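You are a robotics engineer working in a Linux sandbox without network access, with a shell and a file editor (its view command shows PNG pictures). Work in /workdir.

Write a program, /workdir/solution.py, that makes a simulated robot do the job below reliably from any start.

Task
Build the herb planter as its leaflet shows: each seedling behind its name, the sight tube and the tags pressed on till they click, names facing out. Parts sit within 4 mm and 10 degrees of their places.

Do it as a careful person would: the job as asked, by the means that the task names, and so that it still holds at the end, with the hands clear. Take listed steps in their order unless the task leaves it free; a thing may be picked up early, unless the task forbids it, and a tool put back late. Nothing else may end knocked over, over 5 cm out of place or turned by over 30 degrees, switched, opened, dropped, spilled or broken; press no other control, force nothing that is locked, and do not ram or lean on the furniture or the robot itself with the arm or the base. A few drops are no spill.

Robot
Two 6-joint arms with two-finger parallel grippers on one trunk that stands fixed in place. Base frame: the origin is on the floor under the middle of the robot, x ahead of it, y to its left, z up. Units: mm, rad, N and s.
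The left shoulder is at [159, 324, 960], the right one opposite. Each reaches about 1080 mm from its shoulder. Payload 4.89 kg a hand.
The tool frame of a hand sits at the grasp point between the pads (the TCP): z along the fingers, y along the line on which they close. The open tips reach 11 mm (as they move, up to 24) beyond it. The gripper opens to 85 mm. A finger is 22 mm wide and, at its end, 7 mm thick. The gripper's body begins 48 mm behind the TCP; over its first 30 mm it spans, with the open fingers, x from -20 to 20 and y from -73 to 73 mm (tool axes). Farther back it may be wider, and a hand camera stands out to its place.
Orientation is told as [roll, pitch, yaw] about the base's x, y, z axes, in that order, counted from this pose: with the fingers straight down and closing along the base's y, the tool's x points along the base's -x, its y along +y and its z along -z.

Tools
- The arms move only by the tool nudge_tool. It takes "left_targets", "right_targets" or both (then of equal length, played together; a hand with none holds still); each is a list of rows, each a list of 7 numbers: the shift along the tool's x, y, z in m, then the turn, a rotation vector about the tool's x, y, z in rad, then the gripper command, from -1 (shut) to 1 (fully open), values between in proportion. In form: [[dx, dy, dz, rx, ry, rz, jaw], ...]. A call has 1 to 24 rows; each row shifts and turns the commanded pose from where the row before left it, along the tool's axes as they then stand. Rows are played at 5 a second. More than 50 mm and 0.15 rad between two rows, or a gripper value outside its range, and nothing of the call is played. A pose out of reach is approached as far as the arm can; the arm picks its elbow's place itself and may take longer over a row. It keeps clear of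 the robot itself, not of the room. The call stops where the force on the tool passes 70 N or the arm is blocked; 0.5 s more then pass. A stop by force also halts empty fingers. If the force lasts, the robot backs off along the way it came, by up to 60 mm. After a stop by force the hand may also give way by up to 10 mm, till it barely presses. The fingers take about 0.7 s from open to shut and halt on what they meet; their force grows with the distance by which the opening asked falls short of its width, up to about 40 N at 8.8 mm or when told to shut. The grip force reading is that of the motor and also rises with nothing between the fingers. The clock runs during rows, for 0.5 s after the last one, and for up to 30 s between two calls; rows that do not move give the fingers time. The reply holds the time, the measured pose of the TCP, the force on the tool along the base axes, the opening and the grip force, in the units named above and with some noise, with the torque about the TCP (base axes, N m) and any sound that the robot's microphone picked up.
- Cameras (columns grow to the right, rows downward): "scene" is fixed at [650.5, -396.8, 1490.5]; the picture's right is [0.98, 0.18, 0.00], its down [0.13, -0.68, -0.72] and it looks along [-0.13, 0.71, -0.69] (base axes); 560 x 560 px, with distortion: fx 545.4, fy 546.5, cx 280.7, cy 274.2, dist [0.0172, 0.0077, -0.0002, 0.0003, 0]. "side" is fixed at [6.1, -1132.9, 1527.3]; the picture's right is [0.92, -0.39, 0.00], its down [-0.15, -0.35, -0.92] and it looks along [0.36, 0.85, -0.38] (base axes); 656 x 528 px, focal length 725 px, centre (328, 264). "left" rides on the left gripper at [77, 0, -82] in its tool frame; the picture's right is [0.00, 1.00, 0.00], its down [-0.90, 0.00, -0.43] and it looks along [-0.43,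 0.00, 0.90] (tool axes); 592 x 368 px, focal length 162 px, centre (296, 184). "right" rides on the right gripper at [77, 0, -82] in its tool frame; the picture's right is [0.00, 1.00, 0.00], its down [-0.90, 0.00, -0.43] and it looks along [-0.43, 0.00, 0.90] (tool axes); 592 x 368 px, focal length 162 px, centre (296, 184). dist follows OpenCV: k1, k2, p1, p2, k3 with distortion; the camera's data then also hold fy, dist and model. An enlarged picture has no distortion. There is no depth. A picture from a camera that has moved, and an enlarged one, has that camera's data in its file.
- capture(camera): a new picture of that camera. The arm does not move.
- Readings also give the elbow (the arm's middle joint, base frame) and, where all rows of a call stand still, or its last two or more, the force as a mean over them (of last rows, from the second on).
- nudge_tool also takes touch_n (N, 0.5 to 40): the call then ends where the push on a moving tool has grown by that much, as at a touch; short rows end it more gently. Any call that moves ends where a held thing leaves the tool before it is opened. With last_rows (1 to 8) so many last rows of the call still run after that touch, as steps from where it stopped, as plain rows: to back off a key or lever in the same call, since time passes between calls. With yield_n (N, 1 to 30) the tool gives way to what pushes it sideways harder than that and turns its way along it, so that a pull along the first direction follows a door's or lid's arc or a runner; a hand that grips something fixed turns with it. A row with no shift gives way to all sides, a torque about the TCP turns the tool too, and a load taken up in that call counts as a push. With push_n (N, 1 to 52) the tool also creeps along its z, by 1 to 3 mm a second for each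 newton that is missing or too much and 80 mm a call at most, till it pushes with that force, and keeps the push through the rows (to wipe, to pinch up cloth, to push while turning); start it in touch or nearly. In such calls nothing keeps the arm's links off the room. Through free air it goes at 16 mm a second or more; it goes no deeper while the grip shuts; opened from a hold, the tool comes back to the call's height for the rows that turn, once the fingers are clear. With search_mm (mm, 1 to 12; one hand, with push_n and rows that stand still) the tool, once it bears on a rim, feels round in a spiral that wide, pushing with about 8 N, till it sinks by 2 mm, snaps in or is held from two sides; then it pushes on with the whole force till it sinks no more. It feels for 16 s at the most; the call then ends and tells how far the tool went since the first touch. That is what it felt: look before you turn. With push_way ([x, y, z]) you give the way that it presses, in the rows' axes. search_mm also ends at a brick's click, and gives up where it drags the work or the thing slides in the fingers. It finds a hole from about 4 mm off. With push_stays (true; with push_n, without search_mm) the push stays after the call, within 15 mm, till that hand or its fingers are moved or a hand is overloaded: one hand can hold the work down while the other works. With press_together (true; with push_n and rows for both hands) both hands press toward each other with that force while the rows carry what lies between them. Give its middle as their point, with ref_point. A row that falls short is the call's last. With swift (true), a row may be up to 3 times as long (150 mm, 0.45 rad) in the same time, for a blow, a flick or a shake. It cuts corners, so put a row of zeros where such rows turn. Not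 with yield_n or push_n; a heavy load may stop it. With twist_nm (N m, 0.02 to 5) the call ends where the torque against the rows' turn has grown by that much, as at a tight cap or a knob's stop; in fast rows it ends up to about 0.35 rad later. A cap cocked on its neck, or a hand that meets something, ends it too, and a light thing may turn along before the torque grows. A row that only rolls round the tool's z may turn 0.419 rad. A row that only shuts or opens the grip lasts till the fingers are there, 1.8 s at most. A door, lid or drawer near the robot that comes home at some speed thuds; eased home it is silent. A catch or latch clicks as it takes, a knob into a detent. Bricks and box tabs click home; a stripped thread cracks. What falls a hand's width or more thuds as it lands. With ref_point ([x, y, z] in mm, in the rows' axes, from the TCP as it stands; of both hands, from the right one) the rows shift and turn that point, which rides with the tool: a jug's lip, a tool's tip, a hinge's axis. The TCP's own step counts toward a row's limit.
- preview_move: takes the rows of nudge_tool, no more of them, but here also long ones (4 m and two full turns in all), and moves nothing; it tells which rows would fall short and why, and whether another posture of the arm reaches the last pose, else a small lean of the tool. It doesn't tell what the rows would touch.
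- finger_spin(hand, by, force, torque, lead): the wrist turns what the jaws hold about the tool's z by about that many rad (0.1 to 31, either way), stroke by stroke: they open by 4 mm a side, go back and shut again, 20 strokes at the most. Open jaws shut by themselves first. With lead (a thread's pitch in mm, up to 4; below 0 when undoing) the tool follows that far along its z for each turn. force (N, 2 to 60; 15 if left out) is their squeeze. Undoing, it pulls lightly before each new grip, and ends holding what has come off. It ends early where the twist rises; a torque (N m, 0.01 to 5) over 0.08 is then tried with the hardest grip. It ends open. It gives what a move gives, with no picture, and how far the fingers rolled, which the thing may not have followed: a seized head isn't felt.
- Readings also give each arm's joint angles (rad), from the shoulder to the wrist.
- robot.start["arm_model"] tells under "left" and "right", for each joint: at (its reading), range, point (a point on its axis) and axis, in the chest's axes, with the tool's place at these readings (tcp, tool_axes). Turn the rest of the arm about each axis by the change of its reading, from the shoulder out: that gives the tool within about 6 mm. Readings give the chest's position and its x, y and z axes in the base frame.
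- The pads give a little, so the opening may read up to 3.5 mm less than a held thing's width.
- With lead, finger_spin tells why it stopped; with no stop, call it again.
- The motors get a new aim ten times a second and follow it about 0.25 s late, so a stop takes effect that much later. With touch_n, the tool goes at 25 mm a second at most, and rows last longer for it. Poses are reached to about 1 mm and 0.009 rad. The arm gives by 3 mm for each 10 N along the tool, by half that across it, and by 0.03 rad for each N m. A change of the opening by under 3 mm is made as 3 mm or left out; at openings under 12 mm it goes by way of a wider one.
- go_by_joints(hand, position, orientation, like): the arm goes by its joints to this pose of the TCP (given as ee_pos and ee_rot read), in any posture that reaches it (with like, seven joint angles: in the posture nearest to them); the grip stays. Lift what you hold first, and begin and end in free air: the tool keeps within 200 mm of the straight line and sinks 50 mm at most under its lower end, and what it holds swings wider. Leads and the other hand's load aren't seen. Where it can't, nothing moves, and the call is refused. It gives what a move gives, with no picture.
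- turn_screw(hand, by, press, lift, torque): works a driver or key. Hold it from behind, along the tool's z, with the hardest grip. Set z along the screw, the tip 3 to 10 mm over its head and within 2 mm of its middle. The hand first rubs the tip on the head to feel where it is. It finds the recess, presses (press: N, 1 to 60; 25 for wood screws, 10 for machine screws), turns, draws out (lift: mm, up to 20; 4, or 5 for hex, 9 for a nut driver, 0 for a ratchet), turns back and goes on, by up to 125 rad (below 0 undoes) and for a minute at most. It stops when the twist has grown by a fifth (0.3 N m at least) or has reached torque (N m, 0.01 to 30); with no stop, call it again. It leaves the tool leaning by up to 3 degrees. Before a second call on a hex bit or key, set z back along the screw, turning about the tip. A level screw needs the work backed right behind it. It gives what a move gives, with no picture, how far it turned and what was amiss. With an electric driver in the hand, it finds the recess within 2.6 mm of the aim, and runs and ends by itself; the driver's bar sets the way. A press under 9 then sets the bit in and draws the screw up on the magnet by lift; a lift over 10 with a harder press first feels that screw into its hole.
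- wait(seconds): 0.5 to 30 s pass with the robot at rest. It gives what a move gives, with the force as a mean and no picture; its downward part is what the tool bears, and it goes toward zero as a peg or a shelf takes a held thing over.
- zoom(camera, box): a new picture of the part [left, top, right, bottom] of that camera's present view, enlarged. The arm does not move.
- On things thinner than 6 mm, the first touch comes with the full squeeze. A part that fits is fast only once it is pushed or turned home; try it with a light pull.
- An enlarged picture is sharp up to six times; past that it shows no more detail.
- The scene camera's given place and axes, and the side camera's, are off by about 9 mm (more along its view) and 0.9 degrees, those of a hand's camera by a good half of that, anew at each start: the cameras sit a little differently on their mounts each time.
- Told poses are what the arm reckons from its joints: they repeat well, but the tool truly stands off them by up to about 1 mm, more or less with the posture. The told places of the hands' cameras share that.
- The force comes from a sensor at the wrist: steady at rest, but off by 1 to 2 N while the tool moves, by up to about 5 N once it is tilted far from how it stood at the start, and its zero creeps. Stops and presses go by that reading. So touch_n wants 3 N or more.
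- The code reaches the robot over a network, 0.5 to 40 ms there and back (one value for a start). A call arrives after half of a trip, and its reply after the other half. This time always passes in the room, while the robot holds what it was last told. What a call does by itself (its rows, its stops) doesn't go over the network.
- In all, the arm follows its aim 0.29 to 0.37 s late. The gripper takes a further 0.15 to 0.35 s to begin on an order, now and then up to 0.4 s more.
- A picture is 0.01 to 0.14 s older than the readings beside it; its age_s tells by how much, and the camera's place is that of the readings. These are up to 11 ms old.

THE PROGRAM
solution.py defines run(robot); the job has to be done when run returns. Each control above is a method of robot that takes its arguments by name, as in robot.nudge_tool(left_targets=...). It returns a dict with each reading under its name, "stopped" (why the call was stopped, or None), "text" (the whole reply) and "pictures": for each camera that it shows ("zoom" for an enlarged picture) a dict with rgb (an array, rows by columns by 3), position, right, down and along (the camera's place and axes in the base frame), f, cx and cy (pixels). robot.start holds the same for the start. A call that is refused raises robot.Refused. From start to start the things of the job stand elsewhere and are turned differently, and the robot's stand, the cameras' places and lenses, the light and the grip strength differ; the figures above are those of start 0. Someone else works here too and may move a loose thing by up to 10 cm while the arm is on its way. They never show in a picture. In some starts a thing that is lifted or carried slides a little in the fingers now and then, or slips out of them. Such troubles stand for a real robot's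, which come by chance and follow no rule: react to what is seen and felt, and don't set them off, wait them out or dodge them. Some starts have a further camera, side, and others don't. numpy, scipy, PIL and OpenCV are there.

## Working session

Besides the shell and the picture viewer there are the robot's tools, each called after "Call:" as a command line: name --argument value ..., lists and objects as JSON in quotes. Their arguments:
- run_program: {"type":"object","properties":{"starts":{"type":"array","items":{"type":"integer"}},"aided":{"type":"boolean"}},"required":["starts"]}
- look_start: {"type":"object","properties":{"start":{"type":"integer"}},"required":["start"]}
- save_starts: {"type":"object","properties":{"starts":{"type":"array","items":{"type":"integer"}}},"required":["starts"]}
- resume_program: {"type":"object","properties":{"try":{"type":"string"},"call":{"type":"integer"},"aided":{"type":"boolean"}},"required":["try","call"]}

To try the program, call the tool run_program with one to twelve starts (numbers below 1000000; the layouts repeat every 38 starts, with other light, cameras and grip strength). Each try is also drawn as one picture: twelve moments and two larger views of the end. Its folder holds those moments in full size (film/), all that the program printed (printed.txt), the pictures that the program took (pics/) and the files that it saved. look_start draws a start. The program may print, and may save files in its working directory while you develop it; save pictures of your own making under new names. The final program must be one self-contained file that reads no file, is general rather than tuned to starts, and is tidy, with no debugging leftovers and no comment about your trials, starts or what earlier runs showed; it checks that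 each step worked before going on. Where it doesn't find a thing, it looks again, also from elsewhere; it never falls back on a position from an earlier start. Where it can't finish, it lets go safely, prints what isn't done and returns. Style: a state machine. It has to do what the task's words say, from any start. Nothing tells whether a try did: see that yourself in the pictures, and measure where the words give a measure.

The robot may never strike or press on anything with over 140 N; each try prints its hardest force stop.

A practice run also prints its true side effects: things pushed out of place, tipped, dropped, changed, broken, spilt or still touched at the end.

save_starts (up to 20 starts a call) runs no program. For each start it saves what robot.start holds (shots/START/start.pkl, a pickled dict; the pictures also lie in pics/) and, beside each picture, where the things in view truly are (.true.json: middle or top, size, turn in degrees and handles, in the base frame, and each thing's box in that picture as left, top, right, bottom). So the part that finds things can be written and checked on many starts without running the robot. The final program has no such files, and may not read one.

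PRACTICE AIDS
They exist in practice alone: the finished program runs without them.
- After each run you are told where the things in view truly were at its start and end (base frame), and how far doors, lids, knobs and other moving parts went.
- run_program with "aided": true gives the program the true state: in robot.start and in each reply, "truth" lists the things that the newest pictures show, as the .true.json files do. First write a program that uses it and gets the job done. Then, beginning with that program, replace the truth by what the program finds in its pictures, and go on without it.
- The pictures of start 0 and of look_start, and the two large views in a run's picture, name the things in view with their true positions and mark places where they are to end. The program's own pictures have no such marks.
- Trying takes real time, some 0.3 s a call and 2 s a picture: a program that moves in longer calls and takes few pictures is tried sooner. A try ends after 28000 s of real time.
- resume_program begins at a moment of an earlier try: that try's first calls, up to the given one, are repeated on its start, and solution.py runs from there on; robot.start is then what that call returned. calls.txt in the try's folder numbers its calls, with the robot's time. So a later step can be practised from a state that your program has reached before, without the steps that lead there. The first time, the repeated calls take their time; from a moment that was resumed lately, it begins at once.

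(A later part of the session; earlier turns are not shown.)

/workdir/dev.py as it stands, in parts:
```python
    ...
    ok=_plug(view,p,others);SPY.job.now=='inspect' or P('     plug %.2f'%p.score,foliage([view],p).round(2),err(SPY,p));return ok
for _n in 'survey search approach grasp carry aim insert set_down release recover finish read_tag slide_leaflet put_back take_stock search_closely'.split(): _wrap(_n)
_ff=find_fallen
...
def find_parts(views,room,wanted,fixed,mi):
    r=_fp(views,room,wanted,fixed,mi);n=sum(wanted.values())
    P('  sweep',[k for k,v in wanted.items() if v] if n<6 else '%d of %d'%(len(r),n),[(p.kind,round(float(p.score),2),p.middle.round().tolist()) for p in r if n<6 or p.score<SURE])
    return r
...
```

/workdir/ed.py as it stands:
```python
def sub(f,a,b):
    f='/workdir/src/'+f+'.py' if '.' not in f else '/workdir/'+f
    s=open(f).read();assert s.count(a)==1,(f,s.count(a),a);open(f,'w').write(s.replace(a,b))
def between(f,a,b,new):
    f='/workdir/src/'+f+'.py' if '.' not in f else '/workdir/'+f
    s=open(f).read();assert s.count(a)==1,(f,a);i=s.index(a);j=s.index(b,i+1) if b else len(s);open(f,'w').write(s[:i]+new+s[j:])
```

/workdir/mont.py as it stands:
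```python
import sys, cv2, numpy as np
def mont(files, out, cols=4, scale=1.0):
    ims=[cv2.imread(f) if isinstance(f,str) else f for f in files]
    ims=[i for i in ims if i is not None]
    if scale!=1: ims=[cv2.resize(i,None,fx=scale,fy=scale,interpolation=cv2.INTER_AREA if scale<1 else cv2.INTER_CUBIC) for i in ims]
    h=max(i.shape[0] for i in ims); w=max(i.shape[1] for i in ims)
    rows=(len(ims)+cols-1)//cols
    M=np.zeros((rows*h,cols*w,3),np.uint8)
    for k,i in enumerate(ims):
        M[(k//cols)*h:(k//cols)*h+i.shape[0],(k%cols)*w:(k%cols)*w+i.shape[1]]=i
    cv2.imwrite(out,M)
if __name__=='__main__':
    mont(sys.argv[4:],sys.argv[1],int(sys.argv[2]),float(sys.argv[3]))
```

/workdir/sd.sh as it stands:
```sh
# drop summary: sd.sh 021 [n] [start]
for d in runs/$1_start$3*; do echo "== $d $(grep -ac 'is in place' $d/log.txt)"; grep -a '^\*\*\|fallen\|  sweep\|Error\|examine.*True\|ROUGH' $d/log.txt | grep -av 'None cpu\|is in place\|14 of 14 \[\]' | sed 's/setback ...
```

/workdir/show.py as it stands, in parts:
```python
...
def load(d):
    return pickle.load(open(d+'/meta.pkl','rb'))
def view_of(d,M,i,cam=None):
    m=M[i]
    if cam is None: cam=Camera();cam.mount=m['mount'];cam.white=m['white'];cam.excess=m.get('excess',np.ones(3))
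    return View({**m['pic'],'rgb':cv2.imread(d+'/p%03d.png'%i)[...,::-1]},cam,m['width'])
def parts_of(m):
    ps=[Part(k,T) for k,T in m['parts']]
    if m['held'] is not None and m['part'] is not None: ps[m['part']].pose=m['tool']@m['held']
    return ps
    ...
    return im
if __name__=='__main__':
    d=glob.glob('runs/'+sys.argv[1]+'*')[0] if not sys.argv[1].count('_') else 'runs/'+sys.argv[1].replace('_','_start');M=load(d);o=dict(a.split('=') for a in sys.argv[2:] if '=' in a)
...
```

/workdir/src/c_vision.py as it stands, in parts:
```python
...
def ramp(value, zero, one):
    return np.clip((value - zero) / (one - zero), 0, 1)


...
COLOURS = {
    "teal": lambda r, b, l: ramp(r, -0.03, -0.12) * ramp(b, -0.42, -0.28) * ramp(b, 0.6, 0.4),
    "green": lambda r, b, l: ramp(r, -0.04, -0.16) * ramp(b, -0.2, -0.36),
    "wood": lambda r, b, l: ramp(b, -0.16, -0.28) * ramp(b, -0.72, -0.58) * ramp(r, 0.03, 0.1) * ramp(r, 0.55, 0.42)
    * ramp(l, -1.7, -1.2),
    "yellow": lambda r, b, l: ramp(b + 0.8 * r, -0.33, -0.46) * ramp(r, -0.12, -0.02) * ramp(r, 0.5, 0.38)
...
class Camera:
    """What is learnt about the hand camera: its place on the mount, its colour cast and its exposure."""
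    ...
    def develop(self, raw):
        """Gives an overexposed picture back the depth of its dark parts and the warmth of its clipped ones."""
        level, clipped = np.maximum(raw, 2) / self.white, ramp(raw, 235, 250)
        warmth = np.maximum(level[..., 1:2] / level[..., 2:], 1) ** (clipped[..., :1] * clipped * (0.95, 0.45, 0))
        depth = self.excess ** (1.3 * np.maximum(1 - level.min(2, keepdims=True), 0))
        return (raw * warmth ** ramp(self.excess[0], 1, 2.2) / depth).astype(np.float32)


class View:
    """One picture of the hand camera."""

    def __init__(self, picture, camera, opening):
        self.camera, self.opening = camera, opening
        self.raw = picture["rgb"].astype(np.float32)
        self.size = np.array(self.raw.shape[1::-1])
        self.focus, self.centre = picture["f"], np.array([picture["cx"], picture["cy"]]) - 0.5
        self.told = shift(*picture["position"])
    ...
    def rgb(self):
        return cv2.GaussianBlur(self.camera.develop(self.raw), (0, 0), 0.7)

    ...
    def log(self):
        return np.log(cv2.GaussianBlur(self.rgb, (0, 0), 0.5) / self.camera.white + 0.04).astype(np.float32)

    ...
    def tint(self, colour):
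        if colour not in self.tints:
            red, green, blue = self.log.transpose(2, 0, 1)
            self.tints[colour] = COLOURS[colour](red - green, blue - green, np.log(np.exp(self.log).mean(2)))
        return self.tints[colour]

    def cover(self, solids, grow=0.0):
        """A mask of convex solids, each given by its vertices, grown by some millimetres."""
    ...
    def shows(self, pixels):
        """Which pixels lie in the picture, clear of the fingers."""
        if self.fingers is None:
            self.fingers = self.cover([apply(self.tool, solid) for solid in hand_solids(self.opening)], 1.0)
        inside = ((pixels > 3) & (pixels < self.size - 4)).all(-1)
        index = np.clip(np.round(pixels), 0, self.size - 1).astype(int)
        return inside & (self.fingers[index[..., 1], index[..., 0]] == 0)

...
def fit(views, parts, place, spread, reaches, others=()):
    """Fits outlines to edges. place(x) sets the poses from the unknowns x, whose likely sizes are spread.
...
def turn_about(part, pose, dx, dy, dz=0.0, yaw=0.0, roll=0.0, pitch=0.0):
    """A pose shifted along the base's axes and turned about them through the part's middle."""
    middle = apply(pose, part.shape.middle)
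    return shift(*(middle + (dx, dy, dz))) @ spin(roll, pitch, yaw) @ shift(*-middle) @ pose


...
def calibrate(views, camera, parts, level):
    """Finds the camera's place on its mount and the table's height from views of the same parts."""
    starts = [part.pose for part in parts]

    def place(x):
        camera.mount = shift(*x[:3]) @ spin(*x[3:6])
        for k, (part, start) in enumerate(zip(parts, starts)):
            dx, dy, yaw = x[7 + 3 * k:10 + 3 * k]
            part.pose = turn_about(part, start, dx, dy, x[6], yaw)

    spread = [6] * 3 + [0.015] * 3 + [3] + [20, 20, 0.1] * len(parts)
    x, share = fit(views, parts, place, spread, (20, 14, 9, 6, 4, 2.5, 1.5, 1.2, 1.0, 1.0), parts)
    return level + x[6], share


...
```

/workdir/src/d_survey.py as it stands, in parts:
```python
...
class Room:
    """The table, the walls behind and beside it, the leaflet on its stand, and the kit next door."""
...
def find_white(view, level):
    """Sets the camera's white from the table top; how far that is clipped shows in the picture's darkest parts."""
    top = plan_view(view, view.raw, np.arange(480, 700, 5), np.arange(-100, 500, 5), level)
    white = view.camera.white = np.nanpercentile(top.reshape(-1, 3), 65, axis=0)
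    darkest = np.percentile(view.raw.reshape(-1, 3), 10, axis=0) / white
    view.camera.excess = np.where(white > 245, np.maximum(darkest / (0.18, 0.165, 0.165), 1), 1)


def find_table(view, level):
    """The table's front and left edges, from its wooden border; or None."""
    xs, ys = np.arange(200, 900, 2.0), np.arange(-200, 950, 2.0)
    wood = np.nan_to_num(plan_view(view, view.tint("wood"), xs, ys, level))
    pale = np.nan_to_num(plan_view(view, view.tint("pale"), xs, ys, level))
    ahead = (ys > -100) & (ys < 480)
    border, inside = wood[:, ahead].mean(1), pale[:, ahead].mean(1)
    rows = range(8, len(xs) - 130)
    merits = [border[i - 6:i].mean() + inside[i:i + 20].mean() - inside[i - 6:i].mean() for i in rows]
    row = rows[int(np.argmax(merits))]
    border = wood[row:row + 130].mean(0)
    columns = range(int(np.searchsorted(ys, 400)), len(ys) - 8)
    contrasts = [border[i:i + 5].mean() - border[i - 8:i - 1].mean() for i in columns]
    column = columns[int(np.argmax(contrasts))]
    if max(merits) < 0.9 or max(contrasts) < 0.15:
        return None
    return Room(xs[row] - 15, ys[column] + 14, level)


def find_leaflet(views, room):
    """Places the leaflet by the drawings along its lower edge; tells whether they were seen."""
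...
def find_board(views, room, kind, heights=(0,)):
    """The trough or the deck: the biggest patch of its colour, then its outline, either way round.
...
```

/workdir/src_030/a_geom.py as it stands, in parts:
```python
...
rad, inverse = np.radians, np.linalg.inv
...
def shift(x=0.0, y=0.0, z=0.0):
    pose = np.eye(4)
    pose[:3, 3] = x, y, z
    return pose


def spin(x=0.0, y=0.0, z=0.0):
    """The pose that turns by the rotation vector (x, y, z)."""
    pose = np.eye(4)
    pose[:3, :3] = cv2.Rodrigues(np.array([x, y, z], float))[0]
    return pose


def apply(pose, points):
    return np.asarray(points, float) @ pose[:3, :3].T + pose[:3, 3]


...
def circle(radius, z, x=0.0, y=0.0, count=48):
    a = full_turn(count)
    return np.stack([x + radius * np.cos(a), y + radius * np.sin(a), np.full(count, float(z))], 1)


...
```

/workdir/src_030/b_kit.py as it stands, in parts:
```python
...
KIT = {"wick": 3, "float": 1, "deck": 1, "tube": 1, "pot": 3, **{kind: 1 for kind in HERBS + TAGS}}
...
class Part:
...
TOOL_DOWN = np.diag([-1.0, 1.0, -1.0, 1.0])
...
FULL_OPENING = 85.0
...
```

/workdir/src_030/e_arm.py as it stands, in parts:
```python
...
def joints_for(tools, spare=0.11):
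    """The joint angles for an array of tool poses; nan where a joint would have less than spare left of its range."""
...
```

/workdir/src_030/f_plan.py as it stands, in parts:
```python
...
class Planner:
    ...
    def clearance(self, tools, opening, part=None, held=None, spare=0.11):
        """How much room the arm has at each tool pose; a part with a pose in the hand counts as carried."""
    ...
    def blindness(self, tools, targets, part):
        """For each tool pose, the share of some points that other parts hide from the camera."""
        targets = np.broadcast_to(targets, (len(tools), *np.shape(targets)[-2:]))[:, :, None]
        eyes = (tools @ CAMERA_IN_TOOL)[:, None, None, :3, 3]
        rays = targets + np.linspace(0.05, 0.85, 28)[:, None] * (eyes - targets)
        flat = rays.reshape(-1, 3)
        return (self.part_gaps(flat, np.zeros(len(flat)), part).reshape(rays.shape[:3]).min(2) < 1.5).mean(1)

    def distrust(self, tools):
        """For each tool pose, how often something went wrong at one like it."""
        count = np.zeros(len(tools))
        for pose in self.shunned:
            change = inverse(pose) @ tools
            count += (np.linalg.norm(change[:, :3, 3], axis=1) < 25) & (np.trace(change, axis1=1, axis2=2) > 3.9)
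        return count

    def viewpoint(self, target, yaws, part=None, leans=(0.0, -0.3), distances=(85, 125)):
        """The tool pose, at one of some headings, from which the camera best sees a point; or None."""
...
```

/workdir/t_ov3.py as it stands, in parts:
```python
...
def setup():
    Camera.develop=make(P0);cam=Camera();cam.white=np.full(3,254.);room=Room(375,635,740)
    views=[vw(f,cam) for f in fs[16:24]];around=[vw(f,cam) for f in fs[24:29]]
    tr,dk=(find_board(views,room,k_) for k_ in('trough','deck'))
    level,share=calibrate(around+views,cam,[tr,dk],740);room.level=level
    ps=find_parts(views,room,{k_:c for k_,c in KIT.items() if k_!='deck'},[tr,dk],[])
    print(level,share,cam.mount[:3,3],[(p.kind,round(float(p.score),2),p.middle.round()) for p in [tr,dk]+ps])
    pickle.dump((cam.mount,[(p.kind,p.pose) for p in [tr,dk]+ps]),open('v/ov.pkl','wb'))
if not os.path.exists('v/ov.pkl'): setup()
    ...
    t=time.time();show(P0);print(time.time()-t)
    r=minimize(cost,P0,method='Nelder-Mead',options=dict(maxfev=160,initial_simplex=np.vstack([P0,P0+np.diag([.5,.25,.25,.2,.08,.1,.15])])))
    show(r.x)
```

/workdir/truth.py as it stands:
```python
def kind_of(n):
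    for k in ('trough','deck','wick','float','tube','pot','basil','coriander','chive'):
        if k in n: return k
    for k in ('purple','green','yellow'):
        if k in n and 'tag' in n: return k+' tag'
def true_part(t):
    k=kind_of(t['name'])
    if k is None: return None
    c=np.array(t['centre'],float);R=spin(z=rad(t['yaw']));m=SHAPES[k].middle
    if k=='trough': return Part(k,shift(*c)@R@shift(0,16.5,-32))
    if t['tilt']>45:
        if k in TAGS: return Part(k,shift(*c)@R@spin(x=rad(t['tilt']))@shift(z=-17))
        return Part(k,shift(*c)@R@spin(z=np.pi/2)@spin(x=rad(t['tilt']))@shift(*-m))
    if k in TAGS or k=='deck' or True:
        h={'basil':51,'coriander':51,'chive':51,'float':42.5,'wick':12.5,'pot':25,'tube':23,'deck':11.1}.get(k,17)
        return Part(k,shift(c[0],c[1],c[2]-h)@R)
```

Call:
run_program --starts '[121,120,116,94]' --aided true

```text
start 121: the program ran to its end; ended at 748 s after 633 calls; force stops 0; side effects: none; picture: runs/034_start121/film.png
truly, at the start (base frame, mm): planter trough middle [673.0, 305.0, 772.0], turned -88.0 degrees; planter deck middle [569.0, 295.0, 751.0], turned -90.0 degrees; felt wick middle [485.0, 356.0, 753.0], turned 10.0 degrees; herb pot middle [615.0, 516.0, 765.0], turned 107.0 degrees; basil seedling middle [644.0, 62.0, 791.0], turned 169.0 degrees; felt wick middle [763.0, 289.0, 753.0], turned 100.0 degrees; herb pot middle [459.0, 487.0, 765.0], turned 175.0 degrees; coriander seedling middle [708.0, 103.0, 791.0], turned -75.0 degrees; felt wick middle [467.0, 403.0, 753.0], turned -53.0 degrees; herb pot middle [451.0, 571.0, 765.0], turned 85.0 degrees; chive seedling middle [614.0, -23.0, 791.0], turned -81.0 degrees; water float middle [636.0, 585.0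, 783.0], turned -22.0 degrees; purple name tag middle [489.0, 120.0, 748.0], turned 99.0 degrees; green name tag middle [549.0, 120.0, 757.0], turned -72.0 degrees; yellow name tag middle [472.0, 257.0, 748.0], turned -151.0 degrees; sight tube middle [526.0, 499.0, 763.0], turned -102.0 degrees
truly, at the end (base frame, mm): planter trough middle [673.0, 305.0, 772.0], turned -88.0 degrees; planter deck middle [569.0, 295.0, 751.0], turned -90.0 degrees; felt wick middle [485.0, 356.0, 753.0], turned 10.0 degrees; herb pot middle [615.0, 516.0, 765.0], turned 107.0 degrees; basil seedling middle [644.0, 62.0, 791.0], turned 169.0 degrees; felt wick middle [763.0, 289.0, 753.0], turned 100.0 degrees; herb pot middle [459.0, 487.0, 765.0], turned 175.0 degrees; coriander seedling middle [708.0, 103.0, 791.0], turned -75.0 degrees; felt wick middle [467.0, 403.0, 753.0], turned -53.0 degrees; herb pot middle [451.0, 571.0, 765.0], turned 85.0 degrees; chive seedling middle [614.0, -23.0, 791.0], turned -81.0 degrees; water float middle [636.0, 585.0, 783.0], turned -22.0 degrees; purple name tag middle [489.0, 120.0, 748.0], turned 99.0 degrees; green name tag middle [549.0, 120.0, 757.0], turned -72.0 degrees; yellow name tag middle [472.0, 257.0, 748.0], turned -151.0 degrees; sight tube middle [526.0, 499.0, 763.0], turned -102.0 degrees
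done 0 real 776 cpu 35

start 120: the program ran to its end; ended at 1029 s after 752 calls; force stops 0; side effects: none; picture: runs/034_start120/film.png
truly, at the start (base frame, mm): planter trough middle [757.0, 317.0, 772.0], turned -89.0 degrees; planter deck middle [598.0, 301.0, 751.0], turned -85.0 degrees; felt wick middle [578.0, 624.0, 753.0], turned -25.0 degrees; herb pot middle [745.0, 653.0, 765.0], turned 21.0 degrees; basil seedling middle [565.0, 45.0, 791.0], turned 37.0 degrees; felt wick middle [519.0, 523.0, 753.0], turned -46.0 degrees; herb pot middle [784.0, 558.0, 765.0], turned -110.0 degrees; coriander seedling middle [750.0, 134.0, 791.0], turned -76.0 degrees; felt wick middle [519.0, 631.0, 753.0], turned 16.0 degrees; herb pot middle [669.0, 506.0, 765.0], turned 39.0 degrees; chive seedling middle [822.0, 124.0, 791.0], turned 51.0 degrees; water float middle [573.0, 533.0, 783.0], turned 24.0 degrees; purple name tag middle [648.0, 118.0, 757.0], turned -83.0 degrees; green name tag middle [705.0, 60.0, 757.0], turned -95.0 degrees; yellow name tag middle [521.0, 300.0, 757.0], turned -110.0 degrees; sight tube middle [503.0, 429.0, 753.0], turned 83.0 degrees
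truly, at the end (base frame, mm): planter trough middle [757.0, 317.0, 772.0], turned -89.0 degrees; planter deck middle [774.0, 317.0, 809.0], turned -89.0 degrees; felt wick middle [774.0, 279.0, 760.0], turned -113.0 degrees; herb pot middle [775.0, 278.0, 798.0], turned -100.0 degrees; basil seedling middle [772.0, 411.0, 828.0], turned 97.0 degrees; felt wick middle [773.0, 411.0, 760.0], turned -143.0 degrees; herb pot middle [773.0, 345.0, 798.0], turned -169.0 degrees; coriander seedling middle [774.0, 345.0, 828.0], turned 30.0 degrees; felt wick middle [773.0, 345.0, 760.0], turned -61.0 degrees; herb pot middle [773.0, 411.0, 798.0], turned 10.0 degrees; chive seedling middle [775.0, 277.0, 828.0], turned -54.0 degrees; water float middle [774.0, 216.0, 790.0], turned -10.0 degrees; purple name tag middle [718.0, 410.0, 767.0], turned -89.0 degrees; green name tag middle [718.0, 344.0, 767.0], turned -89.0 degrees; yellow name tag middle [719.0, 278.0, 767.0], turned -89.0 degrees; sight tube middle [775.0, 215.0, 835.0], turned -33.0 degrees
done 15 real 1394 cpu 97

start 116: the program ran to its end; ended at 2490 s after 1685 calls; force stops 0; side effects: none; picture: runs/034_start116/film.png
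truly, at the start (base frame, mm): planter trough middle [665.0, 374.0, 772.0], turned -88.0 degrees; planter deck middle [517.0, 331.0, 751.0], turned -86.0 degrees; felt wick middle [412.0, 448.0, 753.0], turned -104.0 degrees; herb pot middle [572.0, 623.0, 765.0], turned -179.0 degrees; basil seedling middle [616.0, 151.0, 791.0], turned -103.0 degrees; felt wick middle [598.0, 562.0, 753.0], turned -25.0 degrees; herb pot middle [876.0, 626.0, 765.0], turned 86.0 degrees; coriander seedling middle [698.0, 193.0, 791.0], turned -70.0 degrees; felt wick middle [352.0, 185.0, 753.0], turned 152.0 degrees; herb pot middle [499.0, 512.0, 765.0], turned 10.0 degrees; chive seedling middle [771.0, 90.0, 791.0], turned 93.0 degrees; water float middle [397.0, 601.0, 783.0], turned 106.0 degrees; purple name tag middle [426.0, 214.0, 757.0], turned -78.0 degrees; green name tag middle [477.0, 101.0, 757.0], turned -65.0 degrees; yellow name tag middle [432.0, 279.0, 748.0], turned 20.0 degrees; sight tube middle [422.0, 522.0, 763.0], turned -102.0 degrees
truly, at the end (base frame, mm): planter trough middle [666.0, 374.0, 772.0], turned -88.0 degrees; planter deck middle [682.0, 375.0, 809.0], turned -88.0 degrees; felt wick middle [681.0, 403.0, 760.0], turned -153.0 degrees; herb pot middle [680.0, 402.0, 798.0], turned 167.0 degrees; basil seedling middle [679.0, 469.0, 828.0], turned -86.0 degrees; felt wick middle [683.0, 337.0, 760.0], turned -82.0 degrees; herb pot middle [683.0, 337.0, 798.0], turned 68.0 degrees; coriander seedling middle [681.0, 402.0, 828.0], turned -38.0 degrees; felt wick middle [679.0, 468.0, 760.0], turned 107.0 degrees; herb pot middle [679.0, 469.0, 798.0], turned 15.0 degrees; chive seedling middle [683.0, 337.0, 828.0], turned 48.0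 degrees; water float middle [685.0, 272.0, 790.0], turned 62.0 degrees; purple name tag middle [624.0, 467.0, 767.0], turned -88.0 degrees; green name tag middle [626.0, 401.0, 767.0], turned -88.0 degrees; yellow name tag middle [567.0, 212.0, 757.0], turned 58.0 degrees; sight tube middle [685.0, 273.0, 835.0], turned 140.0 degrees
done 14 real 2963 cpu 288

start 94: the program ran to its end; ended at 1177 s after 907 calls; force stops 0; side effects: none; picture: runs/034_start94/film.png
truly, at the start (base frame, mm): planter trough middle [765.0, 358.0, 772.0], turned -92.0 degrees; planter deck middle [635.0, 326.0, 751.0], turned -93.0 degrees; felt wick middle [583.0, 613.0, 753.0], turned 172.0 degrees; herb pot middle [804.0, 621.0, 765.0], turned -13.0 degrees; basil seedling middle [716.0, 56.0, 791.0], turned -93.0 degrees; felt wick middle [484.0, 633.0, 753.0], turned -92.0 degrees; herb pot middle [794.0, 546.0, 765.0], turned -94.0 degrees; coriander seedling middle [765.0, 145.0, 791.0], turned -94.0 degrees; felt wick middle [672.0, 657.0, 753.0], turned -16.0 degrees; herb pot middle [709.0, 595.0, 765.0], turned 176.0 degrees; chive seedling middle [640.0, 62.0, 791.0], turned -83.0 degrees; water float middle [553.0, 400.0, 783.0], turned 2.0 degrees; purple name tag middle [551.0, 215.0, 748.0], turned 12.0 degrees; green name tag middle [552.0, 120.0, 748.0], turned 82.0 degrees; yellow name tag middle [524.0, 287.0, 748.0], turned 114.0 degrees; sight tube middle [513.0, 456.0, 753.0], turned 98.0 degrees
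truly, at the end (base frame, mm): planter trough middle [765.0, 358.0, 772.0], turned -92.0 degrees; planter deck middle [782.0, 357.0, 809.0], turned -92.0 degrees; felt wick middle [783.0, 386.0, 760.0], turned 98.0 degrees; herb pot middle [781.0, 319.0, 798.0], turned -134.0 degrees; basil seedling middle [786.0, 451.0, 828.0], turned -50.0 degrees; felt wick middle [785.0, 452.0, 760.0], turned -146.0 degrees; herb pot middle [785.0, 451.0, 798.0], turned -140.0 degrees; coriander seedling middle [784.0, 386.0, 828.0], turned -5.0 degrees; felt wick middle [780.0, 320.0, 760.0], turned 44.0 degrees; herb pot middle [783.0, 385.0, 798.0], turned 129.0 degrees; chive seedling middle [781.0, 319.0, 828.0], turned -55.0 degrees; water float middle [778.0, 256.0, 790.0], turned -15.0 degrees; purple name tag middle [729.0, 454.0, 767.0], turned -92.0 degrees; green name tag middle [727.0, 388.0, 767.0], turned -91.0 degrees; yellow name tag middle [725.0, 322.0, 767.0], turned -92.0 degrees; sight tube middle [779.0, 255.0, 835.0], turned 167.0 degrees
done 15 real 1570 cpu 108
```

```bash
cd /workdir && R=$(ls runs | tail -1 | cut -c1-3); echo $R; grep -a "GAIN\|  room" runs/${R}_*/log.txt | cut -c1-260; bash sd.sh $R 30
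```

```text
034
runs/034_start116/log.txt:  GAIN 1.9
runs/034_start116/log.txt:  room 335.0 682.0 739.9 [743.2 335.8] 0.8 mount [ 0.4 -2.1 16.1] [ 0.39  0.49 -0.02] missing ['purple tag', 'yellow tag'] white [255. 255. 226.] [1.81 1.4  1.  ]
runs/034_start120/log.txt:  GAIN 1.5
runs/034_start120/log.txt:  room 435.0 682.0 740.4 [846.4 381.6] 0.4 mount [-0.4 -0.8 -4.7] [-0.55 -0.79 -0.17] missing ['basil', 'yellow tag'] white [255. 255. 224.] [1.46 1.24 1.  ]
runs/034_start121/log.txt:  GAIN 1
runs/034_start94/log.txt:  GAIN 1.5
runs/034_start94/log.txt:  room 443.0 682.0 740.3 [845.6 342.4] 2.2 mount [4.6 0.7 2. ] [ 0.44 -0.81 -0.64] missing ['wick'] white [255. 255. 201.] [1.13 1.   1.  ]
== runs/034_start116 14
  sweep 14 of 14 [('purple tag', 0.62, [426.0, 214.0, 757.0]), ('yellow tag', 0.46, [432.0, 278.0, 748.0])]
  examine p19 purple tag True 0.80 [425. 214. 756.] err [-0.7 -0.4 -0.4] a179.4
  fallen? p20..23 yellow tag [432. 278.] 0.62 at [432. 279. 748.] tilt 109 err [-0.4 -0.6 -0.2] a0.4 cpu 14
1139 s read_tag: the yellow tag isn't where it was
  sweep ['yellow tag'] [('yellow tag', 0.52, [566.0, 211.0, 757.0])]
1360 s search_closely: no yellow tag in sight
  sweep ['yellow tag'] []
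1542 s search_closely: no yellow tag in sight
  sweep ['yellow tag'] []
1733 s search_closely: no yellow tag in sight
  sweep ['yellow tag'] []
1925 s search_closely: no yellow tag in sight
  sweep ['yellow tag'] []
2107 s search_closely: no yellow tag in sight
  sweep ['yellow tag'] []
2292 s search_closely: no yellow tag in sight
  sweep ['yellow tag'] []
2481 s search_closely: no yellow tag in sight
2481 s not done: yellow tag
== runs/034_start120 15
  sweep 14 of 14 [('basil', 0.64, [565.0, 45.0, 768.0]), ('yellow tag', 0.53, [521.0, 301.0, 757.0])]
  examine p17 basil True 0.99 [565.  45. 768.] err [0.3 0.  0.4]
  fallen? p18..21 yellow tag [521. 301.] 0.54 at [521. 301. 756.] tilt 0 err [-0.1  0.7 -0.4] a179.8 cpu 4
1020 s the planter is built
== runs/034_start121 0
96 s survey: the pictures don't agree
188 s survey: the pictures don't agree
280 s survey: the pictures don't agree
372 s survey: the pictures don't agree
464 s survey: the pictures don't agree
555 s survey: the pictures don't agree
648 s survey: the pictures don't agree
739 s survey: the pictures don't agree
739 s not done: wick, wick, wick, float, deck, tube, pot, pot, pot, basil, coriander, chive, purple tag, green tag, yell
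== runs/034_start94 15
  sweep 14 of 14 [('wick', 0.65, [672.0, 656.0, 753.0])]
  sweep ['wick'] [('wick', 0.7, [672.0, 656.0, 753.0])]
1168 s the planter is built
```

```bash
cd /workdir; grep -a -n -B6 -A3 "read_tag" runs/034_start116/log.txt | cut -c1-200 | head -30; cat > t_ov5.py <<'E'
exec(open('show.py').read().split("if __name__")[0])
d='runs/034_start121';M=load(d)
cam=Camera();v0=view_of(d,M,0,cam);find_white(v0,740);room=find_table(v0,740);print(cam.excess,room.front,room.left,[m['state'] for m in M[:3]])
views=[view_of(d,M,i,cam) for i in range(1,9)];around=[view_of(d,M,i,cam) for i in range(9,14)]
tr,dk=(find_board(views,room,k) for k in('trough','deck'))
level,share=calibrate(around+views,cam,[tr,dk],740);print(level,share,cam.mount[:3,3])
r=find_table(v0,level);print(r and (r.front,r.left), find_leaflet([v0,*views],r or room))
E
python3 t_ov5.py
```

```text
174-     p133 in_hand 0.83 d [ 1.3 -0.1 -1.1] [-0. -2.  0.] y-0.1 w50.0 err [-0.2 -0.7  0.4] a1.1
175-     p134 in_hand 0.98 d [ 0.1 -0.1  0.1] [ 0.  0. -0.] y-0.1 w50.0 err [-0.7  0.2 -0.6] a2.9
176-     #780 {'touch_n': 3} TOUCH [] off [ 0.4 -0.3 -0.1] F [0.4, -0.8, 1.9] w 50.0
177-     p135 track yellow tag 0.70 moved [ 1.1 -0.1 -0. ] err [-0.9 -0.1 -0.1] a0.0
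178-     p136 track yellow tag 0.26 moved [0. 0. 0.] err [-0.9 -0.1 -0.1] a0.0
179-     hidden? yellow tag False
180:** 1139 s setback in read_tag: the yellow tag isn't where it was
181-  sweep ['yellow tag'] [('yellow tag', 0.52, [566.0, 211.0, 757.0])]
182-  examine p148 yellow tag False 0.50 [566. 212. 757.] err [-1.  -0.4  0.2] a0.2
183-  fallen? p145..148 yellow tag [566. 211.] None cpu 2
[2.48712715 2.37997987 2.03096668] 367.0 632.0 ['start', 'survey', 'survey']
740.5858283351853 0.5861573218319983 [-3.67472168  6.84660112  8.06641672]
None True
```

```bash
cd /workdir && cat > t_tint.py <<'E'
# python3 t_tint.py RUN_START colour i j ..: raw, developed, tint
exec(open('show.py').read().split("if __name__")[0])
d='runs/'+sys.argv[1].replace('_','_start');M=load(d);ims=[]
for i in map(int,sys.argv[3:]):
    v=view_of(d,M,i)
    ims+=[v.raw[...,::-1].astype(np.uint8),np.clip(v.rgb/v.camera.white*(185,160,120),0,255).astype(np.uint8)[...,::-1],cv2.cvtColor((255*v.tint(sys.argv[2])).astype(np.uint8),cv2.COLOR_GRAY2BGR)]
mont(ims,'v/a.png',3,.6)
E
python3 t_tint.py 034_116 yellow 135 136 145 146
```

```text
(no output)
```

View /workdir/v/a.png

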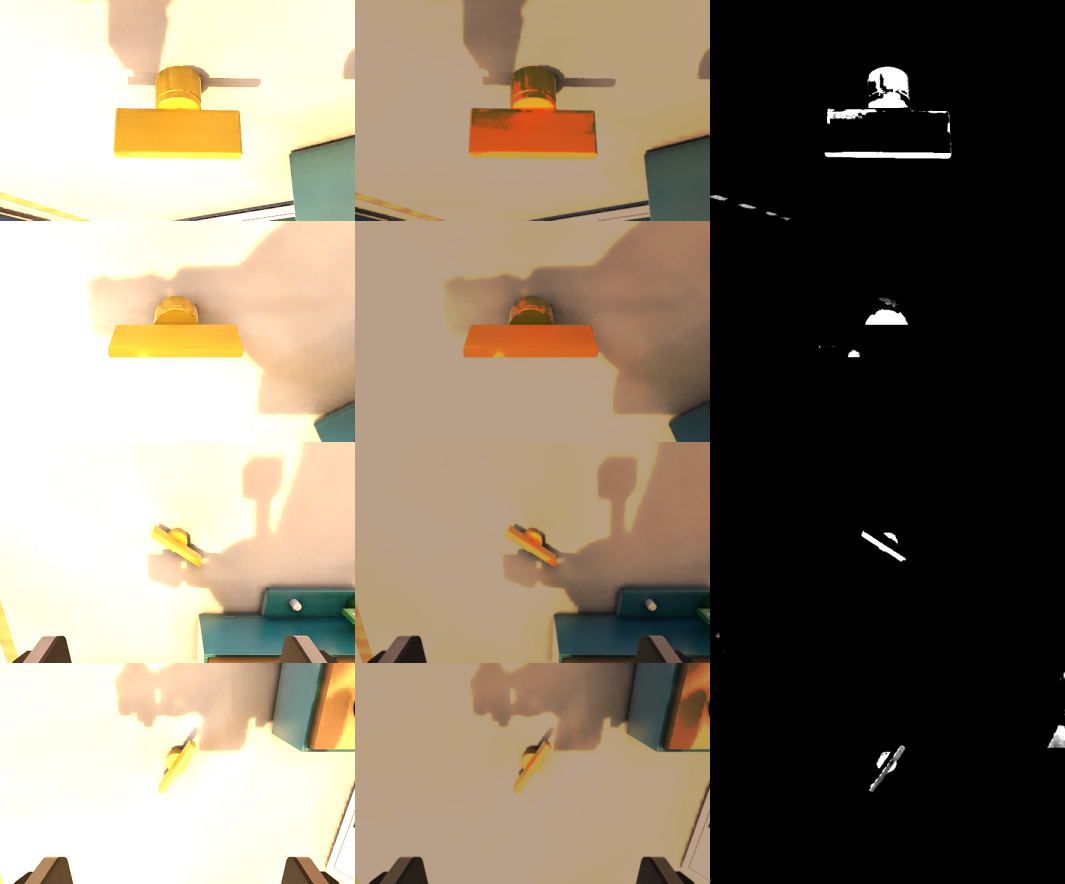

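```bash
cd /workdir && cat > t_ov6.py <<'E'
exec(open('show.py').read().split("if __name__")[0])
from scipy.optimize import minimize
import os,json
def over(rgb,g):
    x=rgb/255.;lin=np.where(x<.04045,x/12.92,((x+.055)/1.055)**2.4)*g
    return np.clip(255*np.where(lin<.0031,12.92*lin,1.055*np.maximum(lin,1e-9)**(1/2.4)-.055)+np.random.randn(*rgb.shape),0,253).astype(np.float32)
NAMES=['teal','green','wood','yellow','purple','clay','red','dark']
def own(v,ps):
    """pixels of each colour's parts that have that tint, and of the table"""
    out={}
    for c in NAMES:
        m=v.cover([apply(p.pose,q.vertices) for p in ps for q in p.shape.pieces if q.colour==c])>0
        out[c]=m
    return out
if not os.path.exists('v/px.pkl'):
    data=[];rng=np.random.default_rng(0)
    for d in sorted(glob.glob('runs/030_*'))[:8]:
        M=load(d);k=next(i for i,m in enumerate(M) if len(m['parts'])>10);ps=parts_of(M[k])
        idx=list(range(1,9))+[i for i in range(k,len(M)) if M[i]['state'] in('approach','read_tag','carry')][::2]
        px={c:[] for c in NAMES+['table']}
        for i in idx:
            cam=Camera();cam.mount=M[k]['mount'];cam.white=M[k]['white'];v=view_of(d,M,i,cam);q=ps if i<9 else parts_of(M[i])
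            v.shows(np.zeros((1,2)));masks=own(v,q)
            for c in NAMES:
                a=v.rgb[masks[c]&(v.tint(c)>.7)&(v.fingers==0)]
                if len(a): px[c].append(a[rng.integers(0,len(a),min(len(a),60))])
            a=v.rgb[(v.tint('pale')>.9)&(v.fingers==0)];px['table'].append(a[rng.integers(0,len(a),60)])
        for g in (2.5,4.5,8):
            cam=Camera();v0=view_of(d,M,0,cam);v0.raw=over(v0.raw,g);find_white(v0,740)
            data.append((g,cam.white,cam.excess,{c:over(np.vstack(a),g) for c,a in px.items()}))
    # the real one
    d='runs/034_start121';M=load(d);cam=Camera();v0=view_of(d,M,0,cam);find_white(v0,740)
    cam.mount,ps=pickle.load(open('v/ov.pkl','rb'));ps=[Part(*p) for p in ps];px={c:[] for c in NAMES+['table']}
    for i in range(1,14):
        v=view_of(d,M,i,cam);v.shows(np.zeros((1,2)));masks=own(v,ps);raw=cv2.GaussianBlur(v.raw,(0,0),.7);n=sum(m.astype(int) for m in masks.values())
        for c in NAMES:
            a=raw[(cv2.erode(masks[c].astype(np.uint8),np.ones((3,3)))>0)&(n==1)&(v.fingers==0)&(raw.min(2)<235)]
            if c=='dark': a=a[a.max(1)<170]
            if len(a): px[c].append(a[rng.integers(0,len(a),min(len(a),150))])
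        a=raw[(n==0)&(raw.min(2)>200)&(np.ptp(raw,axis=2)<35)];px['table'].append(a[rng.integers(0,len(a),100)])
    data+=[(99,cam.white,cam.excess,{c:np.vstack(a) for c,a in px.items()})]*8
    pickle.dump(data,open('v/px.pkl','wb'))
data=pickle.load(open('v/px.pkl','rb'))
def tint(c,n):
    lg=np.log(n+.04);r,b,l=lg[:,0]-lg[:,1],lg[:,2]-lg[:,1],np.log((n+.04).mean(1))
    if c=='dark': return ramp(l,-.7,-1.25)*ramp(r,-.16,-.02)*ramp(r,.55,.38)
    return COLOURS[c](r,b,l)
def table(dev):
    T={}
    for g,W,E,px in data:
        n={c:dev(a,W,E)/W for c,a in px.items()}
        T.setdefault(g,[]).append([tint(c,n[c]).mean() for c in NAMES]+[max(tint(c,n['table']).mean() for c in NAMES)])
    return {g:np.mean(v,0) for g,v in T.items()}
def cost(dev):
    T=np.array(list(table(dev).values()));return ((1-T[:,:-1])**2).mean()+T[:,-1].mean()*.3
def report(dev):
    print('     ',NAMES,'false','%.4f'%cost(dev))
    for g,v in table(dev).items(): print(g,v.round(2))
def current(a,W,E):
    c=Camera();c.white,c.excess=W,E;return c.develop(a[None])[0]
def family_(p):
    def dev(raw,W,E):
        level,clipped=np.maximum(raw,2)/W,ramp(raw,235,250)
        w=level[:,1:2]/level[:,2:]
        boost=np.interp(w,(1,p[0],p[1]),(0,p[2],p[3]))
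        warm=np.exp(boost*clipped[:,:1]*clipped*(1,p[4],0))
        depth=E**(p[5]*np.maximum(1-level.min(1,keepdims=True),0))
        return raw*warm**ramp(E[0],1,p[6])/depth
    return dev
if __name__=='__main__':
    print([(g,E.round(2)) for g,W,E,_ in data[:6]])
    report(lambda a,W,E:a);report(current)
    p0=np.array([1.8,3,.5,.15,.45,1.2,2.2])
    r=minimize(lambda p:cost(family_(p)),p0,method='Nelder-Mead',options=dict(maxfev=500,initial_simplex=np.vstack([p0,p0+np.diag([.3,.6,.2,.2,.3,.3,.5])])))
    print(r.x.round(2));report(family_(r.x))
E
time python3 t_ov6.py
```

```text
[(2.5, array([1.22, 1.  , 1.  ])), (4.5, array([1.64, 1.44, 1.  ])), (8, array([2.17, 1.93, 1.55])), (2.5, array([1.34, 1.16, 1.  ])), (4.5, array([1.8 , 1.58, 1.25])), (8, array([2.37, 2.1 , 1.66]))]
      ['teal', 'green', 'wood', 'yellow', 'purple', 'clay', 'red', 'dark'] false 0.1063
2.5 [0.93 0.94 0.93 0.91 1.   0.98 0.97 0.93 0.04]
4.5 [0.83 0.94 0.55 0.97 0.88 0.96 0.88 0.8  0.08]
8 [0.74 0.84 0.29 0.91 0.73 0.82 0.69 0.57 0.09]
99 [0.76 0.7  0.17 0.94 0.63 0.61 0.74 0.38 0.  ]
      ['teal', 'green', 'wood', 'yellow', 'purple', 'clay', 'red', 'dark'] false 0.0642
2.5 [0.94 0.81 0.78 0.86 0.95 0.81 0.78 0.91 0.06]
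4.5 [0.91 0.74 0.58 0.62 0.96 0.79 0.78 0.98 0.03]
8 [0.9  0.88 0.51 0.65 0.82 0.94 0.91 0.98 0.08]
99 [0.85 0.7  0.54 0.86 0.67 0.88 0.86 0.92 0.  ]
[1.54 4.85 0.5  0.09 0.43 0.85 2.93]
      ['teal', 'green', 'wood', 'yellow', 'purple', 'clay', 'red', 'dark'] false 0.0408
2.5 [0.95 0.86 0.88 0.87 0.98 0.9  0.89 0.95 0.05]
4.5 [0.91 0.88 0.74 0.91 0.95 0.92 0.9  0.95 0.04]
8 [0.87 0.88 0.74 0.87 0.8  0.93 0.92 0.92 0.09]
99 [0.82 0.71 0.58 0.88 0.67 0.8  0.87 0.81 0.  ]
real	0m55.736s
user	0m54.676s
sys	0m0.460s
```

```bash
cd /workdir && python3 - <<'E'
from ed import *
between('c_vision','''        level, clipped = np.maximum(raw, 2)''','class View:','''        level, clipped = np.maximum(raw, 2) / self.white, ramp(raw, 235, 250)
        lost = np.interp(level[..., 1:2] / level[..., 2:], (1, 1.55, 4.8), (0, 0.5, 0.1)) * ramp(self.excess[0], 1, 2.9)
        warmth = np.exp(lost * clipped[..., :1] * clipped * (1, 0.43, 0))
        return (raw * warmth / self.excess ** np.maximum(1 - level.min(2, keepdims=True), 0)).astype(np.float32)


''')
sub('d_survey','if max(merits) < 0.9 or','if max(merits) < 0.5 or')
E
awk 'length>120' src/*.py
cat > t_ov7.py <<'E'
exec(open('show.py').read().split("if __name__")[0])
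from multiprocessing import Pool
def one(a):
    d,first=a;M=load(d);out=d
    T=[p for m in M[:14] for p in map(true_part,m['truth']) if p]
    cam=Camera();v0=view_of(d,M,0,cam);find_white(v0,740);room=find_table(v0,740);out+=' %s %s'%(cam.excess.round(2),(room.front,room.left))
    views=[view_of(d,M,i,cam) for i in range(first,first+8)];around=[view_of(d,M,i,cam) for i in range(first+8,first+13)]
    tr,dk=(find_board(views,room,k) for k in('trough','deck'))
    level,share=calibrate(around+views,cam,[tr,dk],740);r=find_table(v0,level)
    out+=' lev %.1f share %.2f %s %s leaf %s\n    '%(level,share,cam.mount[:3,3].round(1),r and (r.front,r.left),r and find_leaflet([v0,*views],r))
    ps=find_parts(views,r or room,{k:c for k,c in KIT.items() if k!='deck'},[tr,dk],[])
    return out+' '.join('%s:%.2f%s'%(p.kind[:4],p.score,'' if min(np.linalg.norm(p.middle-q.middle) for q in T if q.kind==p.kind)<5 else '!') for p in sorted([tr,dk]+ps,key=lambda p:p.kind))
if __name__=='__main__':
    with Pool(2) as p:
        for l in p.imap(one,[('runs/034_start121',1),('runs/034_start121',14),('runs/034_start116',1),('runs/034_start120',1)]): print(l,flush=True)
E
time python3 t_ov7.py
```

```text
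runs/034_start121 [2.49 2.38 2.03] (np.float64(367.0), np.float64(632.0)) lev 740.6 share 0.60 [-3.7  6.8  8.1] (np.float64(379.0), np.float64(630.0)) leaf True
    basi:0.94 chiv:0.92 cori:0.89 deck:1.40 floa:0.86 gree:0.64 pot:0.73 pot:0.72 pot:0.63 purp:0.69 trou:1.34 tube:0.75 wick:0.88 wick:0.81 wick:0.74 yell:0.73
runs/034_start121 [2.49 2.38 2.03] (np.float64(367.0), np.float64(632.0)) lev 740.2 share 0.63 [-3.4  6.2  8.3] (np.float64(379.0), np.float64(630.0)) leaf True
    basi:0.92 chiv:0.92 cori:0.91 deck:1.39 floa:0.86 gree:0.69 pot:0.76 pot:0.74 pot:0.62 purp:0.74 trou:1.40 tube:0.78 wick:0.90 wick:0.85 wick:0.73 yell:0.71
runs/034_start116 [1.74 1.43 1.  ] (np.float64(337.0), np.float64(690.0)) lev 744.4 share 0.74 [ 0.7 -0.4 12.2] (np.float64(341.0), np.float64(682.0)) leaf True
    basi:0.97 chiv:0.95 cori:0.89 deck:1.25 floa:0.72 gree:0.57 pot:0.90 pot:0.86 pot:0.47! purp:0.61 trou:1.55 tube:0.85 wick:0.93 wick:0.92 wick:0.79 yell:0.68
runs/034_start120 [1.46 1.24 1.  ] (np.float64(435.0), np.float64(686.0)) lev 740.4 share 0.70 [-0.4 -0.8 -4.7] (np.float64(435.0), np.float64(682.0)) leaf True
    basi:0.63 chiv:0.83 cori:0.95 deck:1.50 floa:0.80 gree:0.76 pot:0.95 pot:0.90 pot:0.90 purp:0.72 trou:1.80 tube:0.74 wick:0.84 wick:0.81 wick:0.78 yell:0.63
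real	1m56.803s
user	3m30.246s
sys	0m0.554s
```

```bash
cd /workdir && grep -ah "^  room" runs/02[0-9]_*/log.txt runs/03*/log.txt | awk '{print $4}' | sort -n | uniq -c | tr '\n' ';'; echo; grep -ah "^  room" runs/02[0-9]_*/log.txt runs/03*/log.txt | sed 's/.*mount \[\([^]]*\)\].*/\1/' | awk '{print $3}' | sort -n | uniq | (head -4; echo ..; ) | tr '\n' ' '; grep -ah "^  room" runs/02[0-9]_*/log.txt runs/03*/log.txt | sed 's/.*mount \[\([^]]*\)\].*/\1/' | awk '{print $3}' | sort -n | uniq | tail -4 | tr '\n' ' '
cat > t_ov8.py <<'E'
exec(open('show.py').read().split("if __name__")[0])
d='runs/034_start116';M=load(d)
cam=Camera();v0=view_of(d,M,0,cam);find_white(v0,740);room=find_table(v0,740)
views=[view_of(d,M,i,cam) for i in range(1,9)];around=[view_of(d,M,i,cam) for i in range(9,14)]
tr,dk=(find_board(views,room,k) for k in('trough','deck'));parts=[tr,dk];starts=[p.pose for p in parts]
def place(x):
    cam.mount = shift(*x[:3]) @ spin(*x[3:6])
    for k, (part, start) in enumerate(zip(parts, starts)):
        dx, dy, yaw = x[7 + 3 * k:10 + 3 * k]
        part.pose = turn_about(part, start, dx, dy, x[6], yaw)
for sp,reaches in ((3,(20, 14, 9, 6, 4, 2.5, 1.5, 1.2, 1.0, 1.0)),(3,(20,14,9,6,6,4,4,2.5,2.5,1.5,1.5,1.2,1.0,1.0)),(1,(20, 14, 9, 6, 4, 2.5, 1.5, 1.2, 1.0, 1.0)),(.5,(20, 14, 9, 6, 4, 2.5, 1.5, 1.2, 1.0, 1.0))):
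    x,share=fit(around+views,parts,place,[6]*3+[.015]*3+[sp]+[20,20,.1]*2,reaches,parts);print(sp,len(reaches),x[:3].round(1),x[6].round(1),round(share,2))
E
python3 t_ov8.py
```

```text
      1 739.1;      1 739.2;      1 739.5;      2 739.6;      3 739.7;      2 739.8;      9 739.9;      6 740.0;     10 740.1;      6 740.2;     10 740.3;      9 740.4;      9 740.5;      6 740.6;      4 740.7;      3 740.8;      5 740.9;      1 741.1;      1 741.2;      1 741.3;      1 741.7;      1 742.0;
-11.5 -11. -10.7 -10.6 .. 12. 12.7 13.9 16.1 3 10 [ 0.7 -0.4 12.2] 4.4 0.74
3 14 [ 0.7 -0.4 12.2] 4.4 0.74
1 10 [ 0.7 -2.2 16.2] -0.1 0.75
0.5 10 [ 0.7 -2.2 16.2] -0.1 0.75
```

```bash
cd /workdir && python3 - <<'E'
from ed import *
sub('c_vision','spread = [6] * 3 + [0.015] * 3 + [3] +','spread = [6] * 3 + [0.015] * 3 + [1] +')
E
head -12 runs/034_start94/log.txt | cut -c1-220; grep -a -n "sweep\|examine\|fallen\|setback" runs/030_start94/log.txt | cut -c1-200 | head -30; python3 - <<'E'
import pickle
M=pickle.load(open('/workdir/runs/034_start94/meta.pkl','rb'))
print([(i,m['state']) for i,m in enumerate(M[:24])][12:])
E
```

```text
  GAIN 1.5
  sweep 14 of 14 [('wick', 0.65, [672.0, 656.0, 753.0])]
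  room 443.0 682.0 740.3 [845.6 342.4] 2.2 mount [4.6 0.7 2. ] [ 0.44 -0.81 -0.64] missing ['wick'] white [255. 255. 201.] [1.13 1.   1.  ]
  plan #82 wick [485. 632.] final tilt 16>16 open 44 merit 5.4 cpu 0.7
     p14 track wick 0.91 moved [-0.3  0.3  0. ] err [ 0.4 -0.2 -0.2]
     p15 track wick 0.91 moved [ 0.1 -0.   0. ] err [ 0.4 -0.2 -0.2]
     p16 in_hand 0.93 d [-0.2 -0.  -0.4] [ 0.  -0.3 -0. ] y-0.0 w19.7 err [ 0.2  0.3 -0.5]
     p17 in_hand 0.95 d [0.  0.1 0.1] [-0.  -0.1  0. ] y0.1 w19.2 err [ 0.8 -0.2  0.4]
     p18 track trough 0.96 moved [0.2 0.1 0. ] err [0.6 0.4 0.3] a0.4
     p19 in_hand 0.93 d [-0.   0.  -0.1] [-0.  -0.1  0. ] y0.1 w19.2 err [ 1.  -0.1 -0.1]
     p20 track trough 0.97 moved [ 0.1  0.2 -0. ] err [0.7 0.6 0.3] a0.4
     #122 {'touch_n': 4} TOUCH [] off [-0.1 -0.1 -0.2] F [0.7, -0.4, 1.0] w 19.2
1:  sweep 14 of 14 [('wick', 0.64, [673.0, 656.0, 753.0])]
25:  sweep ['wick'] [('wick', 0.7, [673.0, 656.0, 753.0])]
30:** 316 s setback in grasp: the wick isn't between the fingers
32:  sweep ['wick'] [('wick', 0.65, [732.0, 648.0, 753.0])]
33:  fallen? p49..52 wick [769. 423.] None cpu 6
34:  examine p56 wick False 0.14 [783. 318. 760.] err [  1.1 -68.4   0.2]
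35:  fallen? p53..56 wick [765. 293.] None cpu 7
36:** 466 s setback in search_closely: no wick in sight
37:  sweep ['wick'] [('wick', 0.64, [732.0, 648.0, 753.0])]
38:  fallen? p66..69 wick [769. 423.] None cpu 6
39:  examine p73 wick False 0.14 [783. 317. 761.] err [  1.2 -69.3   0.7]
40:  fallen? p70..73 wick [765. 293.] None cpu 7
41:** 623 s setback in search_closely: no wick in sight
42:  sweep ['wick'] [('wick', 0.69, [732.0, 648.0, 753.0])]
[(12, 'survey'), (13, 'survey'), (14, 'approach'), (15, 'grasp'), (16, 'grasp'), (17, 'carry'), (18, 'aim'), (19, 'carry'), (20, 'aim'), (21, 'release'), (22, 'approach'), (23, 'grasp')]
```

```bash
cd /workdir && python3 - <<'E'
from ed import *
between('f_plan','    def viewpoint(','    # --- choosing moves','''    def viewpoint(self, target, yaws, part=None, leans=(0.0, -0.3), distances=(85, 125)):
        """The tool pose, at one of some headings, from which the camera best sees a point; or None.

        If there is no room over the point, the hand stands off, away from the wall."""
        for aside in (0, 50, 100):
            tools = np.array([shift(*target) @ shift(y=-aside) @ spin(z=yaw) @ TOOL_DOWN @ spin(y=lean) @ shift(z=-far)
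                              for yaw, lean, far in itertools.product(yaws, leans, distances)])
            room = self.clearance(tools, FULL_OPENING)
            if room.max() > 5:
                blind = self.blindness(tools, target + circle(12, 0, count=5), part)
                merits = np.minimum(room, 15) - 20 * blind - 10 * self.distrust(tools) \\
                    - np.abs(joints_for(tools)[:, 5] - self.roll) - np.linspace(0, 3, len(tools))
                return tools[np.where(room > 5, merits, -np.inf).argmax()]
        return None

''')
E
awk 'length>120' src/*.py; cat snap.py; cat > t_vp.py <<'E'
exec(open('show.py').read().split("if __name__")[0])
M=load('runs/030_start94');m=M[30]
room=Room(*m['room'][:3]);room.leaflet=room.leaflet_home=m['room'][3];pl=Planner(room,parts_of(m))
sides=rad(-92)+np.array([1,0,-1,2])[:,None]*np.pi/2+(0,.45,-.45)
for t in [(732,648),(672,657),(480,660),(830,660),(830,100),(460,0),(600,-20),(830,0),(800,400)]:
    t=np.array([*t,780.]);r=[pl.viewpoint(t,y,distances=(125,160)) for y in sides]
    print(t,[None if p is None else (apply(inverse(p),t).round().tolist()) for p in r])
E
python3 t_vp.py
```

```text
# helpers: planner from a snapshot
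exec(open('show.py').read().split("if __name__")[0])
def snap(run,n=None):
    S=pickle.load(open('runs/%s/snap.pkl'%run.replace('_','_start'),'rb'));m=S[max(S) if n is None else n]
    room=Room(*m['room'][:3]);room.leaflet=m['room'][3];room.leaflet_home=m['home'];parts=[Part(*p) for p in m['parts']]
    seated={STEPS[k]:parts[i] for k,i in m['seated'].items()};step=[s for s in STEPS if s not in seated][0]
    loose=[p for p in parts[1:] if p not in seated.values()]
    return Planner(room,parts),step,loose,[p for p in loose if p.kind==step.kind]
def tell(p): return (p.kind,p.middle.round().tolist(),round(float(np.degrees(np.arccos(np.clip(p.pose[2,2],-1,1))))))
[732. 648. 780.] [[-39.0, 92.0, 137.0], None, [-45.0, -88.0, 139.0], [-0.0, 0.0, 160.0]]
[672. 657. 780.] [[-39.0, 92.0, 137.0], None, [-45.0, -88.0, 139.0], [-48.0, 2.0, 140.0]]
[480. 660. 780.] [[-19.0, 46.0, 131.0], [100.0, -3.0, 125.0], [-3.0, -100.0, 125.0], [0.0, 0.0, 125.0]]
[830. 660. 780.] [[-39.0, 92.0, 137.0], None, None, [-48.0, 2.0, 140.0]]
[830. 100. 780.] [[0.0, 0.0, 125.0], [-0.0, 0.0, 125.0], [0.0, 0.0, 125.0], [0.0, 0.0, 125.0]]
[460.   0. 780.] [[0.0, -0.0, 125.0], [-0.0, 0.0, 125.0], [-0.0, 0.0, 125.0], [0.0, 0.0, 125.0]]
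[600. -20. 780.] [[0.0, 0.0, 125.0], [0.0, 0.0, 125.0], [-0.0, -0.0, 125.0], [0.0, 0.0, 125.0]]
[830.   0. 780.] [[0.0, 0.0, 125.0], [0.0, 0.0, 125.0], [-0.0, 0.0, 125.0], [-0.0, 0.0, 125.0]]
[800. 400. 780.] [[0.0, 0.0, 125.0], [0.0, 0.0, 125.0], [-0.0, 0.0, 125.0], [0.0, -0.0, 125.0]]
```

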